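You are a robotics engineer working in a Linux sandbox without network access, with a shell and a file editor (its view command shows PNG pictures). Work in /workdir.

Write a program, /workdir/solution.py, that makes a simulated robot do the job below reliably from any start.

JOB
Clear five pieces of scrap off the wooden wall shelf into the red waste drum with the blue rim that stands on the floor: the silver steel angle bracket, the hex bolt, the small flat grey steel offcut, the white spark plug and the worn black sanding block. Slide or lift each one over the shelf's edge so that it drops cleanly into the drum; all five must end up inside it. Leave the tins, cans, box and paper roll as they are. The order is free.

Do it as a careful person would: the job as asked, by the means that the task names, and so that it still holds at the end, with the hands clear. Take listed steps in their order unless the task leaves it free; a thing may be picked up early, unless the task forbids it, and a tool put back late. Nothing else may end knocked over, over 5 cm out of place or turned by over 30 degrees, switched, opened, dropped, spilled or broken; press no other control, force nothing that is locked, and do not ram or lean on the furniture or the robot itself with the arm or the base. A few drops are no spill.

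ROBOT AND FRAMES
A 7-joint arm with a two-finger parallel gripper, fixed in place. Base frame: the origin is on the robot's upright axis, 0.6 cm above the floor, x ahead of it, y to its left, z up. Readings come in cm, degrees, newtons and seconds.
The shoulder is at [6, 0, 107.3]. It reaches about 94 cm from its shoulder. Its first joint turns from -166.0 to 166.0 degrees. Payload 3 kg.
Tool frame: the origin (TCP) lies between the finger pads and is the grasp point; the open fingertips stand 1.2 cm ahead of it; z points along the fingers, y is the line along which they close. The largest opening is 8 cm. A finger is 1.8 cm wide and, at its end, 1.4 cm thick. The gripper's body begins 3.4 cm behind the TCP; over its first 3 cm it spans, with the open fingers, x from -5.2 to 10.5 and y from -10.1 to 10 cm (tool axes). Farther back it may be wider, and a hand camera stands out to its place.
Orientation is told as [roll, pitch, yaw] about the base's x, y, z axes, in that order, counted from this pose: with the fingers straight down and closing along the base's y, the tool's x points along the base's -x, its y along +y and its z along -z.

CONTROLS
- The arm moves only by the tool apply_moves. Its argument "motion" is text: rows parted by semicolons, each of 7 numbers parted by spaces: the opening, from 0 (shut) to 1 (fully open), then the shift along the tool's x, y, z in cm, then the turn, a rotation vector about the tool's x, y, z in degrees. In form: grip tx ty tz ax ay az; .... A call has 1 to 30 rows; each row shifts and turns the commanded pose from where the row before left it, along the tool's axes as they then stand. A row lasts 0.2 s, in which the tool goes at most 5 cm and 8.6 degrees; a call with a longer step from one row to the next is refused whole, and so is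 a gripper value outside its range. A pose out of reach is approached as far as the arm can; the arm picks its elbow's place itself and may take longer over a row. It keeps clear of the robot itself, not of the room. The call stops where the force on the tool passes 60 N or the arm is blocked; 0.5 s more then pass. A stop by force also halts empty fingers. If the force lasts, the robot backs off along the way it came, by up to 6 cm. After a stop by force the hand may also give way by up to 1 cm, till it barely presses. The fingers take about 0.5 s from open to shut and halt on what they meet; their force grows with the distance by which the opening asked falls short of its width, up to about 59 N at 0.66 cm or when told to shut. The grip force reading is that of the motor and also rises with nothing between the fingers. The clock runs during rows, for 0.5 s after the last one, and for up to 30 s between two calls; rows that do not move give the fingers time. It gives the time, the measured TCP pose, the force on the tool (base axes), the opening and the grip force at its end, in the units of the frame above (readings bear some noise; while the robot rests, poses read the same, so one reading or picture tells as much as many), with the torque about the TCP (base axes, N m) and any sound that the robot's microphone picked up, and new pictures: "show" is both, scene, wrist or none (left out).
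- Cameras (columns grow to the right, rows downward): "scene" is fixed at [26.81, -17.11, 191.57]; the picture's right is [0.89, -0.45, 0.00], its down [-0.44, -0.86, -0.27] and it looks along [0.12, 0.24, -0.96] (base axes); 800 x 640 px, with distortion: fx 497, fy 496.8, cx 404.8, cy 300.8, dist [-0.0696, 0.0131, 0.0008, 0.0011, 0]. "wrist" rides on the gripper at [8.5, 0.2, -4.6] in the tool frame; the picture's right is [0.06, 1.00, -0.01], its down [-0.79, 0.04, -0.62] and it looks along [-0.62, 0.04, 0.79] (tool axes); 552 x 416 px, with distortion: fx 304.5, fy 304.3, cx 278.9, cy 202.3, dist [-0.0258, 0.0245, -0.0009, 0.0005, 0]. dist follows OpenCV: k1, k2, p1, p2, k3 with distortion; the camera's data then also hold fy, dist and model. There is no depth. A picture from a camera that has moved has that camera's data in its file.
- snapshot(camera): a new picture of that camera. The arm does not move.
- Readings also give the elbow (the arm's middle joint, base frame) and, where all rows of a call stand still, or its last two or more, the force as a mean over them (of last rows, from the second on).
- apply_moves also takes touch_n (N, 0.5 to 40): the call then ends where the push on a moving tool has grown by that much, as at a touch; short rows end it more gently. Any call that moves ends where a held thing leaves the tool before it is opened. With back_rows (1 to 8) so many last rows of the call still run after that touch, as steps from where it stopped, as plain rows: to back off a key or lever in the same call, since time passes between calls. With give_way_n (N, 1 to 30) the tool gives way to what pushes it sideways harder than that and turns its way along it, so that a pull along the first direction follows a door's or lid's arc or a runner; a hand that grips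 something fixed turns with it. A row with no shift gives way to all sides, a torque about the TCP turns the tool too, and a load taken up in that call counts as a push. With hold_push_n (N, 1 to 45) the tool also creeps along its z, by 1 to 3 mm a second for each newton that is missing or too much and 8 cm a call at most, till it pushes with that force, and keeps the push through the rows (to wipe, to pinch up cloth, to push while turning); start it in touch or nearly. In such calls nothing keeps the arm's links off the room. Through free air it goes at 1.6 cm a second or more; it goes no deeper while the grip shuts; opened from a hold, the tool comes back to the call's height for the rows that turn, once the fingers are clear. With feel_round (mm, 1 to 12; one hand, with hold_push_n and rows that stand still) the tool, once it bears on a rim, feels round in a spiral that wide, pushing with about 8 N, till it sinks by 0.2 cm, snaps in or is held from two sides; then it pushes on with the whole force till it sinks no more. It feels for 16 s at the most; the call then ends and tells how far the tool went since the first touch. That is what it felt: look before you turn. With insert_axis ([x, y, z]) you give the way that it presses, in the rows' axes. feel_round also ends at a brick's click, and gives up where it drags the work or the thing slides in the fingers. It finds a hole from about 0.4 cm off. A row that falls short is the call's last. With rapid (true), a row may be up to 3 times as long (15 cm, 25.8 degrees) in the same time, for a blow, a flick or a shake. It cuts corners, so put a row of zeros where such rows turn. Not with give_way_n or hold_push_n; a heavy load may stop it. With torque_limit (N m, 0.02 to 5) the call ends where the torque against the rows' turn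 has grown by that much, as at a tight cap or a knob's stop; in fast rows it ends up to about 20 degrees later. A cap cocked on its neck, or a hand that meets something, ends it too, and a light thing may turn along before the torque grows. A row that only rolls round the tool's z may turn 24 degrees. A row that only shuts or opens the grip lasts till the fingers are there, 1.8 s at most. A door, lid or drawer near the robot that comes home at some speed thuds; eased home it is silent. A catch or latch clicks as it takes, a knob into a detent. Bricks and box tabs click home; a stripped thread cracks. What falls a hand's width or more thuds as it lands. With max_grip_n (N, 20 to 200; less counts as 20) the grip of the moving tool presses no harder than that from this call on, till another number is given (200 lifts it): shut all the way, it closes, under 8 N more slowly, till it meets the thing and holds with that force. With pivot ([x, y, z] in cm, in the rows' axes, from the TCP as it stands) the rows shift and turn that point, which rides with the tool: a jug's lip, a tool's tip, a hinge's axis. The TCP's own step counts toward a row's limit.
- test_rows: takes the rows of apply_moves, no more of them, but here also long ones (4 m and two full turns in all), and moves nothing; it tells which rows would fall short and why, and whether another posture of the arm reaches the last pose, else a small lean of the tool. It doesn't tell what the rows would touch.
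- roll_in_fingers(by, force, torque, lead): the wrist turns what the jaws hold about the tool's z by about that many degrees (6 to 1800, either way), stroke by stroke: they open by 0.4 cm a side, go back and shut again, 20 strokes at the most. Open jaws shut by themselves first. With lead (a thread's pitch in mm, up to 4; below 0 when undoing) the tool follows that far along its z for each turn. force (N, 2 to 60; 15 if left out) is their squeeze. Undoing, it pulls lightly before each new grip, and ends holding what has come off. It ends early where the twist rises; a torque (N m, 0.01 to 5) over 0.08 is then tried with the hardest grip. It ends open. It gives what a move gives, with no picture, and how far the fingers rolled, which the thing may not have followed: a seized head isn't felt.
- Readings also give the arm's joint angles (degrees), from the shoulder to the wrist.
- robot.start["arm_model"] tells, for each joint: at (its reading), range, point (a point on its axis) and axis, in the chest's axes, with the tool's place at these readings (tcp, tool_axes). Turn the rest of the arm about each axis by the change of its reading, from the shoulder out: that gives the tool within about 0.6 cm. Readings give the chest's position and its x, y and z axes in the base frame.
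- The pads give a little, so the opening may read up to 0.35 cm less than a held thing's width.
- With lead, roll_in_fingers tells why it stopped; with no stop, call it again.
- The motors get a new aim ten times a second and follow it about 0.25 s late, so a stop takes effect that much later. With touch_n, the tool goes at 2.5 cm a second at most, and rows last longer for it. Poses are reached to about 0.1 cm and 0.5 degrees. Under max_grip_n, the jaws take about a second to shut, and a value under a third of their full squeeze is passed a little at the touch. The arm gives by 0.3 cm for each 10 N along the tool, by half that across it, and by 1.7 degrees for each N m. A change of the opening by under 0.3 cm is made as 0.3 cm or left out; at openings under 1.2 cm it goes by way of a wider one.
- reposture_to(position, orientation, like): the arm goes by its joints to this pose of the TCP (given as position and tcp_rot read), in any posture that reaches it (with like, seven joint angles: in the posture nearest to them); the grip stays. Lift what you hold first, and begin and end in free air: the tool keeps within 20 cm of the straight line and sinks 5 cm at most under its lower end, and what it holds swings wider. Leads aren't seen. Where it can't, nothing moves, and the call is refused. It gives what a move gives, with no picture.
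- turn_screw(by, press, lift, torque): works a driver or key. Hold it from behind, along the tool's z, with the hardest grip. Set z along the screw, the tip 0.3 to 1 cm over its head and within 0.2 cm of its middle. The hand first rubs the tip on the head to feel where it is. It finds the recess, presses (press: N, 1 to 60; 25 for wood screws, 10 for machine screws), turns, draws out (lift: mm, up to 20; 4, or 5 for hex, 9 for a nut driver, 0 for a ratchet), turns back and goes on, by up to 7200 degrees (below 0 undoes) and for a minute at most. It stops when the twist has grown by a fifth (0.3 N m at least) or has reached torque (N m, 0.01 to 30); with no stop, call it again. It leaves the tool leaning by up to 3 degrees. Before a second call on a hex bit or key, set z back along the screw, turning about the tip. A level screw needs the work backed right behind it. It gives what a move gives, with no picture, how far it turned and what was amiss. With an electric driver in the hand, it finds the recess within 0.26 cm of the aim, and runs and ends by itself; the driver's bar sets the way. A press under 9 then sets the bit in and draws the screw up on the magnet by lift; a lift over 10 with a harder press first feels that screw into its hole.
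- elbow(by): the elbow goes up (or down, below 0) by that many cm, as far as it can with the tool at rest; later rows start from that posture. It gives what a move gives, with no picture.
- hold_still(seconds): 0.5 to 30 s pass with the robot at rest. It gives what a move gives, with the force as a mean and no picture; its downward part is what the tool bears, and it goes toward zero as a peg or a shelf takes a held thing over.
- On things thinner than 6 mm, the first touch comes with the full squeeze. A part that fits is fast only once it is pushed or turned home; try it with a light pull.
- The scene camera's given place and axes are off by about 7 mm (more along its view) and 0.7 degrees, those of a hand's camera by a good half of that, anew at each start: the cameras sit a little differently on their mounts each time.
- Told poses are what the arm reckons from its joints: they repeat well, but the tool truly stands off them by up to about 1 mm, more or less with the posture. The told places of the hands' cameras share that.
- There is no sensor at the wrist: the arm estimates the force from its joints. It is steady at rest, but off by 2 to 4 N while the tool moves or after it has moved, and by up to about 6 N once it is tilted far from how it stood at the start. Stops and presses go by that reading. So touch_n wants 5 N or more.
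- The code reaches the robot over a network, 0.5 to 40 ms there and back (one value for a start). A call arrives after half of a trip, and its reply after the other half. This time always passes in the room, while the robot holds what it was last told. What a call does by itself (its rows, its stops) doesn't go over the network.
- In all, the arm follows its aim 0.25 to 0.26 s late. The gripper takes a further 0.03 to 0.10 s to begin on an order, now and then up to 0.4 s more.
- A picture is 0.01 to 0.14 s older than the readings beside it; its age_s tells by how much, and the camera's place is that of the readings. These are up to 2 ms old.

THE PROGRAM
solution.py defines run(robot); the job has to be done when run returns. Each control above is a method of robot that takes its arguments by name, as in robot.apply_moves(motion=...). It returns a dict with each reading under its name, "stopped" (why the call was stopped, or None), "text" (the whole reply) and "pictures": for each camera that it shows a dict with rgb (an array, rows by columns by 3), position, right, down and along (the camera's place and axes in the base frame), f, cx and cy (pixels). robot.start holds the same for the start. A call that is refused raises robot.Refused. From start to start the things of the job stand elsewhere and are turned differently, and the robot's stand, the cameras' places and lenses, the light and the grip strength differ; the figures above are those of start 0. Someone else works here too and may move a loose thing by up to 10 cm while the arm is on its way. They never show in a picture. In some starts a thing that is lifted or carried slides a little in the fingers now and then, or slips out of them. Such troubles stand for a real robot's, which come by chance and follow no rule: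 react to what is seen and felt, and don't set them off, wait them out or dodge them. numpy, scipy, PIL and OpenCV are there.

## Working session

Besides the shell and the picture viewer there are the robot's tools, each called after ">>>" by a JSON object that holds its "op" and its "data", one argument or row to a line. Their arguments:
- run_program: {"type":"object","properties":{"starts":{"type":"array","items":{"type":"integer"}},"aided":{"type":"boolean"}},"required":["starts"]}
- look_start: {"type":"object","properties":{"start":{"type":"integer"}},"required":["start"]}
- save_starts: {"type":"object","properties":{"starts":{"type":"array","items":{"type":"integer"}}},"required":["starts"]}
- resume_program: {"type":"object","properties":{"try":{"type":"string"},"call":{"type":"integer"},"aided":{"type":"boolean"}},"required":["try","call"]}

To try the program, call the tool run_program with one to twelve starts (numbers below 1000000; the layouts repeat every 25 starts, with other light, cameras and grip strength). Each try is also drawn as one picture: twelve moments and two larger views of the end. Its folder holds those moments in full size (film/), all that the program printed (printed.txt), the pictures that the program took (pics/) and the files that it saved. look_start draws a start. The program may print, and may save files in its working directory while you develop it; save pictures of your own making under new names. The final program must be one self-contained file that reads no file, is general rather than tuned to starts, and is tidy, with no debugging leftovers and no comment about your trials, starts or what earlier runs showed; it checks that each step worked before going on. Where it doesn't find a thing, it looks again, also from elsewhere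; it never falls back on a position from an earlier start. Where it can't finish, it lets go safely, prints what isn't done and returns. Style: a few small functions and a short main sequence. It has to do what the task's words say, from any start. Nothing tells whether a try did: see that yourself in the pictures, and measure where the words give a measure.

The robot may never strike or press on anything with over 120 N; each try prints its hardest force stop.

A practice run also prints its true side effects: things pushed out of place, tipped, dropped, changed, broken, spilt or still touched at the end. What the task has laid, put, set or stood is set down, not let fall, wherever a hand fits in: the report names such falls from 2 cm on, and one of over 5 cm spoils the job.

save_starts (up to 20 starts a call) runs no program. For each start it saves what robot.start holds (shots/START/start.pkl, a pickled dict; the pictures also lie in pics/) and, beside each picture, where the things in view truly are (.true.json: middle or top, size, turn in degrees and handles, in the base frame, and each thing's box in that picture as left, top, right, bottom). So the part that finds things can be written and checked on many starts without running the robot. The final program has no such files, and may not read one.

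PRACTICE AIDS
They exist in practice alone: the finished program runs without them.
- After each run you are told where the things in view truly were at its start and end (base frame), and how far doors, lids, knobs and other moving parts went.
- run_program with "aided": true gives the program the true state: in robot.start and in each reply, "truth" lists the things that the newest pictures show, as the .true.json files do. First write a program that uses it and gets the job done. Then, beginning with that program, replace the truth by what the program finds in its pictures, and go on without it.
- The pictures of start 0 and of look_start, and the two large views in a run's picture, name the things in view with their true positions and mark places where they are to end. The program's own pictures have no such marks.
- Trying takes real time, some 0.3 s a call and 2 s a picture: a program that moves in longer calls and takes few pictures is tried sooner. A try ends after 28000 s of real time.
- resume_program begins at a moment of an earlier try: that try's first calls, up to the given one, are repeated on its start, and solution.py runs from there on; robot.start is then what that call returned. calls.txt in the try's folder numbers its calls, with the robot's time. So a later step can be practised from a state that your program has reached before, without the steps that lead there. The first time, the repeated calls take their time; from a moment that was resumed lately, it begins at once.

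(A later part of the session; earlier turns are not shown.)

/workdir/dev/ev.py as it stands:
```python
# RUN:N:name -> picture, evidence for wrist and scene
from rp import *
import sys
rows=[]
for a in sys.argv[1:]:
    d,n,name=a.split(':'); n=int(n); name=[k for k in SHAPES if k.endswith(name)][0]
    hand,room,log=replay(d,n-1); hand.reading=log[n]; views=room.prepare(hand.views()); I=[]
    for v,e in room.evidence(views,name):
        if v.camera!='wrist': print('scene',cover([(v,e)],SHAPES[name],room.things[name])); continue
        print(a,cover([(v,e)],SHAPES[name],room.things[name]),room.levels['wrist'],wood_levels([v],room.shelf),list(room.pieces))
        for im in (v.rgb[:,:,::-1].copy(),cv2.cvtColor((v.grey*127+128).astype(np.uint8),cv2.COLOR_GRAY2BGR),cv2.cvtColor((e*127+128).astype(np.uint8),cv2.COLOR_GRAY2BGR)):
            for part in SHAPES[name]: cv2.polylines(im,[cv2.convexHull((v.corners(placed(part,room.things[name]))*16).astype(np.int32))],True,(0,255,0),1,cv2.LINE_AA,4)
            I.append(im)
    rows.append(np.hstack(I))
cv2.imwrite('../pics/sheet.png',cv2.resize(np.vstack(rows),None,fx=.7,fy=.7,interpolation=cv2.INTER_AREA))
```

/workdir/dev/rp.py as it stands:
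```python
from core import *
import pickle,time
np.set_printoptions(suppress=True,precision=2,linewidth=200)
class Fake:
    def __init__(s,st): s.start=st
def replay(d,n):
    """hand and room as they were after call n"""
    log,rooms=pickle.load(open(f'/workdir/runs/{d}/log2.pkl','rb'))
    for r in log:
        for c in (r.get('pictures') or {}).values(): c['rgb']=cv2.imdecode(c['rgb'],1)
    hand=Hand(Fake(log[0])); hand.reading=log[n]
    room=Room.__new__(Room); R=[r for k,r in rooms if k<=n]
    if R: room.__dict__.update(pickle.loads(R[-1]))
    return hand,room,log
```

```bash
cd /workdir/dev; python ev.py 025_start17:33:offcut 025_start17:61:offcut 025_start16:50:bracket 025_start16:203:bracket
```

```text
scene 0.0
025_start17:33:offcut -1183.392822265625 (np.float32(0.19388622), np.float32(0.8157449)) (np.float32(0.7153138), np.float32(0.8277237)) ['sanding block', 'angle bracket', 'steel offcut', 'spark plug', 'hex bolt']
scene 0.0
025_start17:61:offcut -1183.21337890625 (np.float32(0.19388622), np.float32(0.8157449)) (np.float32(0.7067394), np.float32(0.82248175)) ['sanding block', 'angle bracket', 'spark plug', 'hex bolt', 'steel offcut']
scene -42.170989990234375
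025_start16:50:bracket 0.0 (np.float32(0.17789894), np.float32(0.9349942)) (np.float32(0.8117242), np.float32(0.9059433)) ['sanding block', 'angle bracket', 'steel offcut', 'spark plug', 'hex bolt']
scene 0.0
025_start16:203:bracket 441.3358459472656 (np.float32(0.17789894), np.float32(0.9349942)) (np.float32(0.17716259), np.float32(0.9351559)) ['spark plug', 'steel offcut', 'angle bracket']
```

View /workdir/pics/sheet.png

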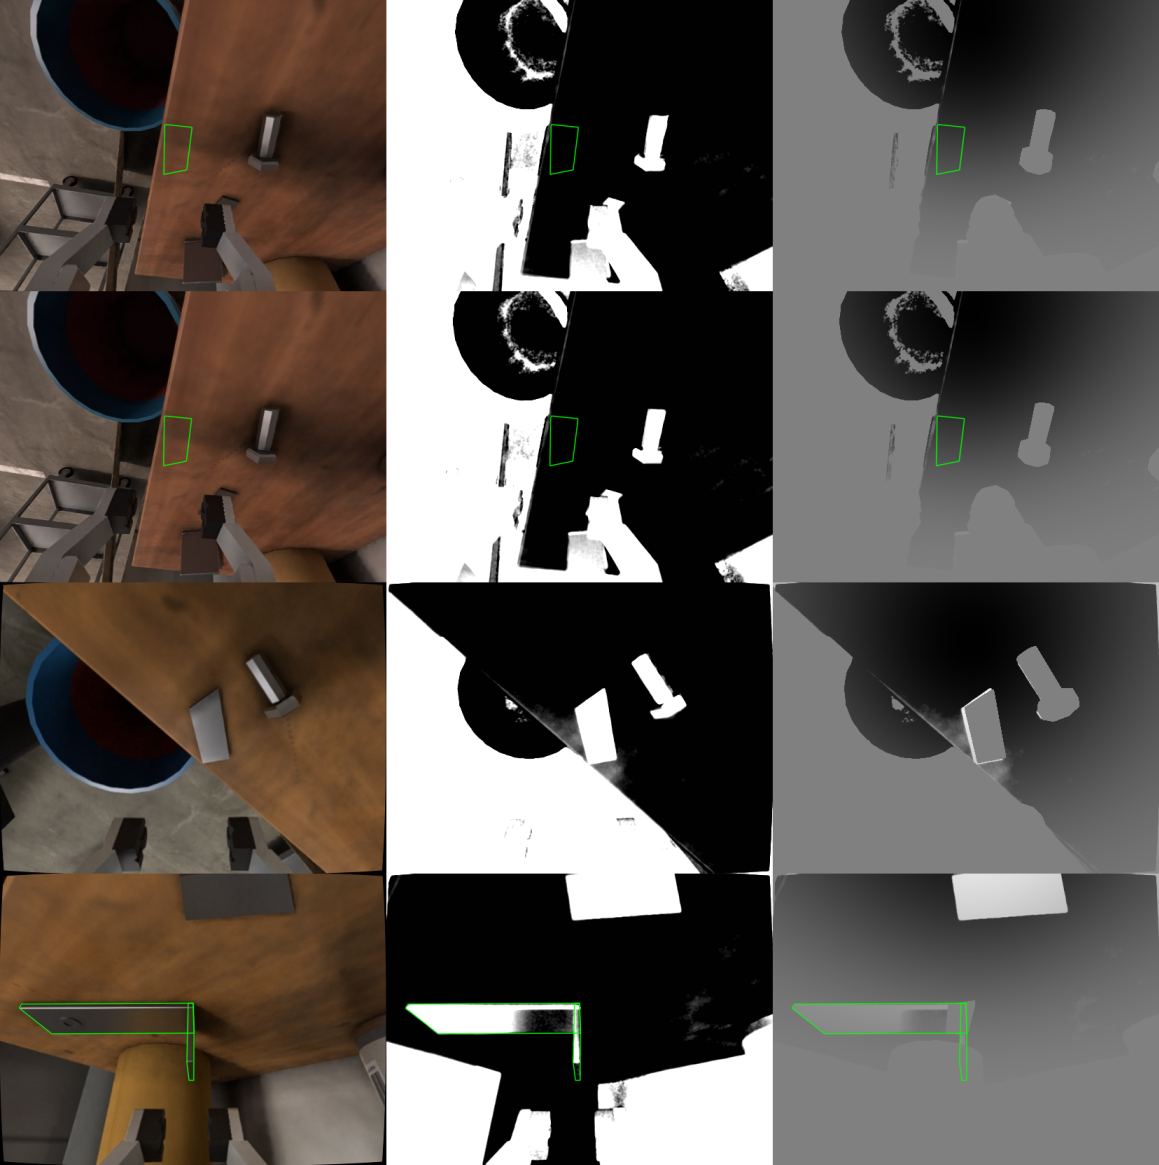

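```bash
cd /workdir/dev && wc -l *.py && cat a_base.py b_arm.py c_view.py
```

```text
    62 a_base.py
    97 b_arm.py
   155 c_view.py
  1197 core.py
     7 crops.py
   238 d_things.py
    13 drops.py
   184 e_route.py
     6 ed.py
    15 ev.py
   175 f_plan.py
   138 g_hand.py
   148 h_main.py
    16 hand.py
    14 held.py
    14 rp.py
    11 sheet.py
    27 shelf0.py
     9 t1.py
     9 t10.py
    14 t11.py
    30 t12.py
    24 t13.py
    20 t14.py
    19 t15.py
    18 t16.py
    22 t17.py
     4 t18.py
    11 t2.py
    18 t3.py
    15 t4.py
    26 t5.py
     7 t6.py
    20 t7.py
     9 t8.py
    12 t9.py
    16 u.py
    35 x_survey.py
    81 z_debug.py
  2936 total
import collections
import itertools

import cv2
import numpy as np
from scipy.optimize import least_squares, minimize
from scipy.sparse import csr_matrix
from scipy.sparse.csgraph import dijkstra
from scipy.spatial import KDTree
from scipy.spatial.transform import Rotation

UP = np.array([0.0, 0.0, 1.0])
FINGERS_DOWN = np.diag([-1.0, 1.0, -1.0])
SHELF_LENGTH, SHELF_DEPTH, SHELF_NOMINAL_HEIGHT = 131.5, 33.5, 92.0
COLLAR = 12.0
RANDOM = np.random.default_rng(0)


def unit(v):
    v = np.asarray(v, float)
    return v / np.linalg.norm(v, axis=-1, keepdims=True)


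def turn(axes, angles):
    return Rotation.from_euler(axes, angles, degrees=True).as_matrix()


def grid(*ranges):
    return np.stack(np.meshgrid(*ranges, indexing="ij"), -1).reshape(-1, len(ranges)).astype(float)


def placed(points, pose):
    """Points of a thing that stands at pose (x, y, z, yaw)."""
    c, s = np.cos(np.radians(pose[3])), np.sin(np.radians(pose[3]))
    return np.asarray(points) @ np.array([[c, s, 0], [-s, c, 0], [0, 0, 1]]) + pose[:3]


def local(points, pose):
    """The inverse of placed."""
    return placed(points - pose[:3], [0, 0, 0, -pose[3]])


def bearing(points):
    return np.degrees(np.arctan2(points[..., 1], points[..., 0]))


def first(pair):
    return pair[0]


SPHERE = unit([p for p in grid(*[(-1, 0, 1)] * 3) if p.any()])


def climb(score, x, steps, fineness):
    """The nearest maximum of score, to within fineness times the first steps; returns (score, place)."""
    x, moves = np.array(x, float), np.diag(steps)[np.array(steps) != 0]
    simplex = np.vstack([np.zeros(len(moves)), np.eye(len(moves))])
    found = minimize(lambda k: -score(x + k @ moves), simplex[0], method="Nelder-Mead",
                     options={"initial_simplex": simplex, "xatol": fineness, "fatol": np.inf, "maxfev": 300})
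    return -found.fun, x + found.x @ moves


# ---------------------------------------------------------------- the arm

FINGER_BALLS = 10


class Arm:
    """Kinematics of the arm, and its shape as balls (x, y, z, radius). Methods take many postures at once."""

    def __init__(self, start):
        model = start["arm_model"]
        chest, axes = np.array(start["chest position"]), np.array(start["chest axes"])
        self.at, self.range = np.array(model["at"]), np.array(model["range"])
        self.points = chest + np.array(model["point"]) @ axes
        self.axes = unit(np.array(model["axis"]) @ axes)
        self.tcp = chest + np.array(model["tcp"]) @ axes
        self.tool_axes = Rotation.from_matrix((np.array(model["tool_axes"]) @ axes).T).as_matrix()
        camera, (p, R) = start["pictures"]["wrist"], pose_of(start)
        self.lens = (camera["position"] - p) @ R
        self.lens_axes = np.array([camera["right"], camera["down"], camera["along"]]) @ R
        wrist, along, side = self.points[4], self.axes[4], self.axes[5]
        self.forearm = np.array([[*(wrist - back * along + out * side), radius] for back, out, radius in
                                 [(0, 0, 6), (0, 7, 7), (8, 8, 6.5), (16, 6, 7), (24, 1, 7.5), (32, 0, 8)]])
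        self.elbow = np.array([[*(self.points[3] + out * self.axes[3]), 8] for out in (-5, 5)])

    def hand(self, gap):
        """Balls of the hand in the tool frame; the first FINGER_BALLS are the fingers'."""
        finger = [(0.35, 0.7, 0.6, 0.7), (-0.35, 0.7, 0.6, 0.7), (0, 0.8, -0.3, 1), (0, 1.3, -1.5, 1.15), (0, 1.7, -2.7, 1.2)]
        balls = [(x, side * (gap / 2 + y), z, r) for side in (1, -1) for x, y, z, r in finger]
        balls += [(0, y, -5.4, 2.25) for y in np.linspace(-8, 8, 9)]
        balls += [(0, y, z, 3.3 - abs(y) / 10) for y in np.linspace(-7.6, 7.6, 7) for z in (-8, -10.4)]
        balls += [(x, y, z, 1.1) for x in (-1.1, 1.1) for y in (-9.2, 9.2) for z in (-4.4, -6.4, -8.4, -10.4)]
        balls += [(-3.6, 0, z, 2.4) for z in (-6, -7.6)] + [(x, -6.5, -13, 3) for x in (-2.2, 2.2)]
        balls += [(0, 0, z, 5) for z in (-14, -18, -22, -25.5)]
        camera = self.lens - 1.5 * self.lens_axes[2]
        balls += [(*camera, 2.6)] + [(*(camera + share * ([3, 0, -10] - camera)), 1.2) for share in (0.45, 0.7)]
        return np.array(balls)

    def links(self, q):
        """Rotation and shift of each link from where it stood at the start."""
        R, t, motions = np.eye(3)[None], np.zeros((1, 3)), []
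        for angle, axis, point in zip(np.radians(q - self.at).T, self.axes, self.points):
            pivot = t + R @ point
            R = R @ Rotation.from_rotvec(angle[:, None] * axis).as_matrix()
            t = pivot - R @ point
            motions.append((R, t))
        return motions

    def tool(self, q):
        R, t = self.links(q)[-1]
        return t + R @ self.tcp, R @ self.tool_axes

    def balls(self, q, hand):
        *_, (E, e), (F, f), _, (R, t) = self.links(q)
        return np.hstack([carried(hand, t + R @ self.tcp, R @ self.tool_axes), carried(self.forearm, f, F), carried(self.elbow, e, E)])

    def solve(self, p, R, seed, rounds=20):
        """The postures next to seed that put the tool at these poses, and which of them get there."""
        q = np.array(np.broadcast_to(seed, (len(p), 7)), float)
        for left in range(rounds, -1, -1):
            motions = self.links(q)
            last, shift = motions[-1]
            at = shift + last @ self.tcp
            twist = Rotation.from_matrix(R @ (last @ self.tool_axes).mT).as_rotvec()
            miss = np.hstack([p - at, 30 * twist])
            there = np.linalg.norm(miss, axis=1) < 0.05
            if there.all() or not left:
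                return q, there
            J = np.stack([np.hstack([np.cross(M @ axis, at - t - M @ point), 30 * M @ axis])
                          for (M, t), axis, point in zip(motions, self.axes, self.points)], -1)
            step = (J.mT @ np.linalg.solve(J @ J.mT + np.eye(6), miss[..., None]))[..., 0]
            step /= np.maximum(1, np.abs(step).max(1, keepdims=True) / 0.5)
            q += np.degrees(step)
            q[:, :6] = q[:, :6].clip(self.range[:6, 0] + 8, self.range[:6, 1] - 8)

    def unwound(self, q, margin):
        return (q[:, 6] > self.range[6, 0] + margin) & (q[:, 6] < self.range[6, 1] - margin)

    def postures(self, p, R):
        """The postures with the elbow up for these poses, and which of them are within easy reach."""
        seed = np.tile([0.0, 0, 0, 110, 0, 70, 0], (len(p), 1))
        seed[:, 0] = bearing(p - self.points[0])
        seed[:, 6] = seed[:, 0] - bearing(np.c_[R[:, 1, 1] - R[:, 0, 0], -R[:, 1, 0] - R[:, 0, 1]])
        q, there = self.solve(p, R, seed)
        q[:, 6] = (q[:, 6] - self.range[6, 0]) % 360 + self.range[6, 0]
        return q, there & self.unwound(q, 13) & (q[:, 3] > 38)


def pose_of(reading):
    return np.array(reading["position"], float), turn("xyz", reading["tcp_rot"]) @ FINGERS_DOWN


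def carried(balls, p, R):
    """The balls as they stand at each of the poses p, R."""
    centres = p[:, None] + balls[:, :3] @ R.mT
    return np.dstack([centres, np.broadcast_to(balls[:, 3], centres.shape[:2])])


# ---------------------------------------------------------------- pictures

class View:
    """A picture freed of distortion, with its camera's pose and the part of it that the arm doesn't hide."""

    def __init__(self, camera, picture, arm_balls):
        self.camera = camera
        self.told = np.array(picture["position"]), np.array([picture["right"], picture["down"], picture["along"]])
        self.origin, self.axes = self.told
        self.focal = np.array([picture["f"], picture.get("fy", picture["f"])])
        self.centre = np.array([picture["cx"], picture["cy"]])
        lens = np.block([[np.diag(self.focal), self.centre[:, None]], [UP]])
        rgb = cv2.undistort(np.ascontiguousarray(picture["rgb"]), lens, np.array(picture.get("dist", np.zeros(5)), float))
        self.rgb = rgb
        self.logs = np.log(cv2.GaussianBlur(rgb.astype(np.float32), (0, 0), 0.8) + 4)
        self.warmth = self.logs[..., 0] - self.logs[..., 2]
        self.open = np.ones_like(self.warmth)
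        rows, columns = self.open.shape
        rays = self.rays(grid(np.arange(rows), np.arange(columns))[:, ::-1])
        self.steepness = (np.clip(-unit(rays)[:, 2], 0, 1) ** 3).reshape(rows, columns).astype(np.float32)
        for ball in arm_balls:
            depth = (ball[:3] - self.origin) @ self.axes[2]
            if depth > 2 * ball[3]:
                paint(self.open, self.pixels(ball[:3] + SPHERE * (ball[3] + 0.3 + depth / 40)), 0)

    def correct(self, error):
        """Take the camera's mounting error (shift and rotation vector, in its own axes) into account."""
        origin, axes = self.told
        self.origin, self.axes = origin + error[:3] @ axes, Rotation.from_rotvec(error[3:], degrees=True).as_matrix() @ axes

    def pixels(self, points):
        local = (points - self.origin) @ self.axes.T
        return local[..., :2] / np.maximum(local[..., 2:], 1.0) * self.focal + self.centre

    def corners(self, part):
        """The pixels that span a convex part, cut off where it passes behind the camera."""
        depth = (part - self.origin) @ self.axes[2:].T - 1
        ahead = depth[:, 0] > 0
        if ahead.all():
            return self.pixels(part)
        a, b, da, db = part[ahead, None], part[~ahead], depth[ahead, None], depth[~ahead]
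        return self.pixels(np.vstack([part[ahead], *(a + (b - a) * da / (da - db))])) if ahead.any() else np.full((1, 2), -9.0)

    def scale(self, points):
        """Pixels to the centimetre at these points."""
        return self.focal[0] / np.linalg.norm(points - self.origin, axis=-1)

    def rays(self, pixels):
        return np.c_[(pixels - self.centre) / self.focal, np.ones(len(pixels))] @ self.axes

    def on_level(self, pixels, height):
        rays = self.rays(pixels)
        return self.origin + rays * (height - self.origin[2]) / rays[:, 2:]

    def sample(self, image, points):
        """The image's values at a 2-D array of points; 0 outside it."""
        return cv2.remap(image, self.pixels(points).astype(np.float32), None, cv2.INTER_LINEAR)


def paint(image, pixels, value):
    cv2.fillConvexPoly(image, cv2.convexHull(np.round(pixels * 16).astype(np.int32)), value, shift=4)


def brown(view):
    """+1 where the picture is browner than the room at large, -1 where not, 0 where the arm is."""
    red, yellow = (d - np.percentile(d, 50 if view.camera == "scene" else 30) for d in np.moveaxis(-np.diff(view.logs), -1, 0))
    return np.where((red + yellow > 0.3) & (red > 0.08) & (yellow > 0.05), view.open, -view.open)


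def rough_shelf(views):
    """Score and pose (x, y, z, yaw of the front left corner) of the long brown board with a bare front edge."""
    u, v = np.arange(-140, 140.0), np.arange(15, 130.0)
    level = grid(u, v, [SHELF_NOMINAL_HEIGHT]).reshape(len(u), len(v), 3)
    pattern = np.zeros((round(SHELF_LENGTH) + 12, round(SHELF_DEPTH) + 6), np.float32)
    pattern[:, :16] = -1
    pattern[6:-6, 6:] = 0.2
    pattern[6:-6, 6:12] = 1
    images, best = [brown(view) for view in views], (-np.inf, None)
    for yaw in np.arange(-180, 180, 1.0):
        points = level @ turn("z", yaw).T
        top = np.clip(sum(view.sample(image, points) for view, image in zip(views, images)), -0.3, 1)
        score = cv2.matchTemplate(top, pattern, cv2.TM_CCORR) / pattern.clip(0).sum()
        i, j = np.unravel_index(score.argmax(), score.shape)
        if score[i, j] > best[0]:
            best = score[i, j], np.array([*points[i + 6, j + 6], yaw])
    return best


def grain_matches(views, shelf, reach):
    """Pairs of pixels in two views that show the same bit of wood grain, sought up to reach cm apart."""
    cell, half, span = 0.2, 18, round(reach / 0.2)
    u, v = np.arange(-5, SHELF_LENGTH + 5, cell), np.arange(-5, SHELF_DEPTH + 5, cell)
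    points = placed(grid(u, v, [0]), shelf).reshape(len(u), len(v), 3)
    inside = np.outer((u > 1) & (u < SHELF_LENGTH - 1), (v > 1) & (v < SHELF_DEPTH - 1))
    tops = []
    for view in views:
        wood = cv2.erode((view.sample(view.grey * view.open, points) < -0.5).astype(np.float32), np.ones((7, 7))) * inside
        bright = view.sample(view.logs[..., 0] + view.logs[..., 1], points) * wood
        fine, broad = (cv2.GaussianBlur(bright, (0, 0), s) / (cv2.GaussianBlur(wood, (0, 0), s) + 1e-6) for s in (1.2, 5))
        tops.append(((fine - broad) * wood, cv2.blur(wood, (2 * half, 2 * half))))
    matches = []
    for a, b in itertools.combinations(range(len(views)), 2):
        pairs = []
        for i, j in itertools.product(range(48, len(u) - 44, 25), range(48, len(v) - 44, 25)):
            if min(tops[a][1][i, j], tops[b][1][i, j]) < 0.75:
                continue
            area, patch = (tops[k][0][i - w:i + w, j - w:j + w] for k, w in ((b, half + span), (a, half)))
            alike = cv2.matchTemplate(area, patch, cv2.TM_CCOEFF_NORMED)
            m, n = np.unravel_index(alike.argmax(), alike.shape)
            if alike[m, n] > 0.55 and 0 < min(m, n) and max(m, n) < 2 * span:
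                peak = [k - span + (s[0] - s[2]) / (2 * (s[0] - 2 * s[1] + s[2]) - 1e-9)
                        for k, s in ((m, alike[m - 1:m + 2, n]), (n, alike[m, n - 1:n + 2]))]
                pairs.append([points[i, j], points[i, j] + turn("z", shelf[3]) @ [*peak, 0] * cell])
        if pairs:
            pairs = np.array(pairs)
            matches.append((views[a], views[a].pixels(pairs[:, 0]), views[b], views[b].pixels(pairs[:, 1])))
    return matches


def calibrate(views, shelf):
    """The cameras' mounting errors and the shelf's height that make the wood grain agree in all views."""
    spread = np.array([0.3, 0.3, 0.6] + [0.35] * 3 + [0.6, 0.6, 1.2] + [0.6] * 3 + [3.0])
    guess = np.r_[np.zeros(12), shelf[2]]

    def misfit(x, matches):
        for view in views:
            view.correct(x[:6] if view.camera == "wrist" else x[6:12])
        apart = [(a.on_level(pa, x[12]) - b.on_level(pb, x[12]))[:, :2].ravel() for a, pa, b, pb in matches]
        return np.concatenate(apart + [0.1 * (x - guess) / spread])

    x = guess
    for reach, scale in ((4.0, 0.3), (1.0, 0.1)):
        matches = grain_matches(views, np.r_[shelf[:2], x[12], shelf[3]], reach)
        x = least_squares(misfit, x, loss="soft_l1", f_scale=scale, args=(matches,)).x
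        x = least_squares(misfit, x, loss="cauchy", f_scale=scale, args=(matches,)).x
    misfit(x, [])
    return {"wrist": x[:6], "scene": x[6:12]}, x[12]


def wood_levels(views, shelf):
    """Warmth of the grey things and of the wood, as one camera shows them."""
    points = placed(grid(np.arange(2, SHELF_LENGTH - 2, 0.5), np.arange(2, SHELF_DEPTH - 2, 0.5), [0]), shelf)[None]
    warmth = np.concatenate([view.sample(view.warmth, points)[view.sample(view.open, points) > 0.99] for view in views])
    grey, wood = np.percentile(warmth, [8, 70])
    for _ in range(5):
        cut = (grey + wood) / 2
        grey, wood = np.median(warmth[warmth < cut]), np.median(warmth[warmth >= cut])
    return grey, wood


def greyness(view, levels):
    grey, wood = levels
    return np.clip(((wood - view.warmth) / (wood - grey) - 0.45) * 5, -1, 1).astype(np.float32)
```

```bash
cd /workdir/dev && cat d_things.py
```

```text
# ---------------------------------------------------------------- shapes, and finding them by their outlines

def slab(x, y, z):
    return grid(x, y, z)


def ring(radius, corners=16):
    angles = np.linspace(0, 2 * np.pi, corners, endpoint=False)
    return radius * np.c_[np.cos(angles), np.sin(angles)]


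def upright(radius, height):
    return np.array([(x, y, z) for z in (0, height) for x, y in ring(radius)])


def rod(ends, heights, radius):
    return np.array([(x, y, z + h) for x, h in zip(ends, heights) for y, z in ring(radius, 8)])


# Each shape is a list of convex parts, given by their corners, with x along the thing.
SHELF = [slab((0, SHELF_LENGTH), (0, SHELF_DEPTH), (-2.5, 0))]
SURELY_SHELF = [slab((0.4, SHELF_LENGTH - 0.4), (0.3, SHELF_DEPTH - 0.9), (-2.2, 0))]
ROLL, BOX = "paper roll", "box"
BLOCK, BRACKET, PLUG, BOLT, OFFCUT = SCRAP = "sanding block", "angle bracket", "spark plug", "hex bolt", "steel offcut"
STANDING = {BOX: [slab((-4, 4), (-6, 6), (0, 27))], "big tin": [upright(6, 14)], "small tin": [upright(5, 7)],
            **{f"can {k}": [upright(3.2, 20)] for k in (1, 2, 3)}}
SHAPES = {
    **STANDING,
    ROLL: [upright(6, 72)],
    BLOCK: [np.vstack([slab((-6.05, 6.05), (-2.6, 2.6), (0.4, 2.9)), slab((-5.4, 5.4), (-3.3, 3.3), (0.4, 2.9)),
                       slab((-5.4, 5.4), (-2.6, 2.6), (3.4,))])],
    BRACKET: [slab((-7, 7), (-2.2, 2.2), (0, 0.4)), slab((6.6, 7), (-2.2, 2.2), (0, 5))],
    PLUG: [rod((-4.15, -3.3), (0.5, 0.5), 0.3), rod((-3.3, 0.3), (0.55, 0.75), 0.55),
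           rod((0.3, 1.8), (0.8, 0.85), 0.9), rod((1.8, 4.1), (0.85, 0.95), 0.6)],
    BOLT: [rod((-2, 1.3), (0.6, 1.05), 0.6), rod((1.3, 2), (1.05, 1.15), 1.15)],
    OFFCUT: [np.vstack([slab((-2.5, 2.5), (-1,), (0, 0.3)), slab((-2.5, 1.7), (1,), (0, 0.3))])],
    BLOCK + ", on its side": [slab((-6.05, 6.05), (-1.7, 1.7), (0, 6.6))],
    BRACKET + ", on its left": [slab((-7, 7), (-0.2, 0.2), (0, 4.4)), slab((6.6, 7), (0, 4.8), (0, 4.4))],
    BRACKET + ", on its right": [slab((-7, 7), (-0.2, 0.2), (0, 4.4)), slab((6.6, 7), (-4.8, 0), (0, 4.4))],
    BRACKET + ", on its end": [slab((-0.2, 0.2), (-2.2, 2.2), (0, 14)), slab((0, 4.8), (-2.2, 2.2), (0, 0.4))],
    BRACKET + ", upside down": [np.vstack([slab(foot, (-2.2, 2.2), (0,)), slab((5.4, 5.8), (-2.2, 2.2), (4.3, 4.6))])
                                for foot in ((-7.4, -7), (7, 7.4))],
    BOLT + ", on its head": [upright(1.15, 0.7), upright(0.6, 4)],
}


def piece_of(name):
    return name.split(",")[0]


def outline(view, parts, pose):
    """The window of the picture in which the shape shows, and its mask there."""
    corners = [view.corners(placed(part, pose)) for part in parts]
    every, size = np.vstack(corners), view.open.shape[::-1]
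    low, high = (np.clip(edge, 0, size).astype(int) for edge in (every.min(0) - 1, every.max(0) + 3))
    window, (width, height) = np.s_[low[1]:high[1], low[0]:high[0]], high - low
    if not width * height:
        return window, np.zeros((height, width), np.float32)
    fine = 4 if width * height < 6000 else 2
    mask = np.zeros((height * fine, width * fine), np.uint8)
    for pixels in corners:
        paint(mask, (pixels - low + 0.5) * fine - 0.5, 255)
    return window, cv2.resize(mask, (width, height), interpolation=cv2.INTER_AREA) * np.float32(1 / 255)


def covered(view, parts, pose):
    window, mask = outline(view, parts, pose)
    image = np.zeros_like(view.open)
    image[window] = mask
    return image


def cover(evidence, parts, pose):
    """The sum of the evidence, a list of (view, image), inside the shape's outlines."""
    total = 0.0
    for view, image in evidence:
        window, mask = outline(view, parts, pose)
        total += float(np.vdot(image[window], mask))
    return total


def fit(evidence, parts, pose, step=1.0, fineness=0.03):
    """Shift and turn the shape on its level to where it covers most evidence; returns (score, pose)."""
    def moved(x):
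        return np.r_[placed([x[0], x[1], 0], pose), pose[3] + x[2]]
    twist = 0 if is_round(parts) else step * 60 / np.abs(np.vstack(parts)[:, :2]).max()
    score, x = climb(lambda x: cover(evidence, parts, moved(x)), np.zeros(3), [step, step, twist], fineness)
    return score, moved(x)


def is_round(parts):
    return np.ptp(np.linalg.norm(parts[0][:, :2], axis=1)) < 0.01 and len(parts[0]) > 8


def search(evidence, parts, shelf, near=None):
    """The best place for the shape anywhere on the shelf, or about near; returns (score, pose)."""
    step = np.clip(np.ptp(np.vstack(parts)[:, 1]) / 4, 0.6, 1.5)
    spots = placed(grid(np.arange(-1, SHELF_LENGTH + 1, step), np.arange(-1, SHELF_DEPTH, step), [0]), shelf)
    middle = parts[0][:, 2].mean()
    core = np.array([spots + UP * min(middle, 1), spots + UP * max(min(middle, 1), middle / 2)])
    seen = np.vstack([view.sample(image, core) for view, image in evidence])
    likely = seen.sum(0) + np.minimum(seen, 0).sum(0) > 0.3
    if near is not None:
        likely &= np.linalg.norm(spots - near[:3], axis=1) < 16
    if not likely.any():
        return 0.0, None
    spots, rng = spots[likely], np.random.default_rng(0)
    probes = np.vstack([rng.dirichlet(np.full(len(part), 1 / len(part)), 80 // len(parts)) @ part for part in parts])
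    yaws = [0] if is_round(parts) else np.arange(0, 360, 15)
    rough = np.concatenate([sum(view.sample(image, spots[:, None] + placed(probes, [0, 0, 0, yaw])).sum(1) * view.scale(spots) ** 2
                                for view, image in evidence) for yaw in yaws])
    poses = np.c_[np.tile(spots, (len(yaws), 1)), np.repeat(yaws, len(spots))]
    tried = []
    while len(tried) < (4 if is_round(parts) else 10) and rough.max() > -np.inf:
        pose = poses[rough.argmax()]
        tried.append(fit(evidence, parts, pose, step, 0.4))
        rough[(np.linalg.norm(poses[:, :2] - pose[:2], axis=1) < 4 * step) & (np.cos(np.radians(poses[:, 3] - pose[3])) > 0.6)] = -np.inf
    best = [pose + [0, 0, 0, flip] for _, pose in sorted(tried, key=first)[-2:] for flip in yaws[::12]]
    return max((fit(evidence, parts, pose, step / 2, 0.05) for pose in best), key=first)


def find_drum(views, shelf, known=None):
    """Middle (x, y, z) and radius of the drum's blue rim, None if it doesn't show; a known drum keeps its size."""
    evidence = []
    for view in views:
        blue = np.clip((np.percentile(view.warmth, 30) - view.warmth - 0.4) * 5, -1, 1)
        evidence.append((view, (blue * view.open * (1 - covered(view, SHELF, shelf))).astype(np.float32)))

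    def collar(radius):
        top, low = (np.c_[ring(r, 20), np.full(20, z)] for r, z in ((radius, 0), (radius - 1, -COLLAR)))
        return [np.array([top[k - 1], top[k], low[k - 1], low[k]]) for k in range(20)]

    spots = placed(grid(np.arange(0, SHELF_LENGTH + 20, 2.5), np.arange(-90, 15, 2.5), [0]), shelf) * [1, 1, 0]
    spots = np.vstack([spots + UP * z for z in (48, 54, 60, 66)])
    probes = np.array([part.mean(0) for part in collar(18)])
    rough = sum(view.sample(cv2.blur(image.clip(0), (7, 7)), spots[:, None] + probes).sum(1) for view, image in evidence)
    guess, steps = ([*spots[rough.argmax()], 18], [2, 2, 4, 1]) if known is None else (known, [3, 3, 0, 0])
    score, drum = climb(lambda x: cover(evidence, collar(x[3]), [*x[:3], 0]), guess, steps, 0.03)
    return drum if score > 0.4 * cover([(v, np.abs(e)) for v, e in evidence], collar(drum[3]), [*drum[:3], 0]) + 200 else None


class Room:
    """Where the shelf, the drum and the things on the shelf were last seen, and which pieces are still to go."""

    def __init__(self, shelf):
        self.shelf, self.drum, self.things, self.left = shelf, None, {}, list(SCRAP)
        self.levels, self.errors, self.surveyed = {}, {}, False

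    @property
    def pieces(self):
        return [name for name in self.things if piece_of(name) in SCRAP]

    @property
    def missing(self):
        return [piece for piece in self.left if piece not in map(piece_of, self.things)]

    def learn(self, views):
        """Settle the cameras, the shelf and all on it from views that cover the shelf."""
        shelf = rough_shelf(views)[1]
        self.levels = {c: wood_levels([v for v in views if v.camera == c], shelf) for c in ("wrist", "scene")}
        self.errors, height = calibrate(self.prepare(views), shelf)
        wood = [(view, -view.grey * view.open) for view in views]
        self.shelf = fit(wood, SHELF, np.r_[shelf[:2], height, shelf[3]], 3, 0.01)[1]
        self.drum, self.things = find_drum(views, self.shelf), {}
        self.find(views, [*STANDING, BLOCK, BRACKET])
        for name in [ROLL, *STANDING]:
            self.find(views, [name])
        for name in self.pieces:
            del self.things[name]
        self.find(views, SCRAP)

    def prepare(self, views):
        for view in views:
            view.correct(self.errors.get(view.camera, np.zeros(6)))
            view.grey = greyness(view, self.levels[view.camera])
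        return views

    def evidence(self, views, name):
        """Per view: positive where the named thing may well show, negative where it can't be."""
        result = []
        for view in views:
            others = np.zeros_like(view.open)
            for other, pose in self.things.items():
                if other != name:
                    others += covered(view, SHAPES[other], pose)
            if name == ROLL:
                image = -view.grey * (1 - covered(view, SHELF, self.shelf))
            else:
                image = np.minimum(view.grey, covered(view, SURELY_SHELF, self.shelf))
            if piece_of(name) in SCRAP:
                image *= view.steepness
            result.append((view, image * view.open * (cv2.dilate(others, np.ones((3, 3))) == 0)))
        return result

    def agreement(self, views, name, pose, size=1.0):
        """From 1, the thing shows at this pose, through 0, hidden, to -1, bare wood there."""
        if pose is None:
            return -1
        evidence, parts = self.evidence(views, name), [size * part + (1 - size) * part.mean(0) for part in SHAPES[name]]
        return cover(evidence, parts, pose) / (cover([(view, np.abs(image)) for view, image in evidence], parts, pose) + 15)

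    def find(self, views, wanted, enough=100):
        """Place the wanted things, on whichever face they lie: always that one next which explains most."""
        bounds, fresh = {name: np.inf for name in SHAPES if piece_of(name) in wanted}, {}
        while bounds:
            name = max(bounds, key=bounds.get)
            if name not in fresh:
                score, fresh[name] = search(self.evidence(views, name), SHAPES[name], self.shelf)
                bounds[name] = score if name in wanted else 0.85 * score
            elif bounds[name] > enough and self.agreement(views, name, fresh[name]) > 0.3:
                self.things[name] = fresh[name]
                bounds, fresh = {other: 2 * bounds[other] for other in bounds if piece_of(other) != piece_of(name)}, {}
            else:
                del bounds[name]

    def refresh(self, views, target=None):
        """Fit the target anew, and follow the things that no longer show where they were."""
        self.prepare(views)
        for name, pose in list(self.things.items()):
            gone = self.agreement(views, name, pose, 1 if name == target else 0.6) < -0.2
            if gone or name == target:
                evidence = self.evidence(views, name)
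                score, close = fit(evidence, SHAPES[name], pose, 0.5)
                pose = max((1.15 * score, close), search(evidence, SHAPES[name], self.shelf, pose), key=first)[1]
                if self.agreement(views, name, pose) > (0.35 if name == target else 0.6):
                    self.things[name] = pose
                elif gone and name in self.pieces:
                    del self.things[name]

    def drum_stays(self, views):
        """Whether the drum still stands where it stood; if not, it is followed."""
        drum = find_drum(self.prepare(views), self.shelf, self.drum)
        if drum is None or np.linalg.norm(drum - self.drum) < 2.5:
            return True
        self.drum = drum
        return False
```

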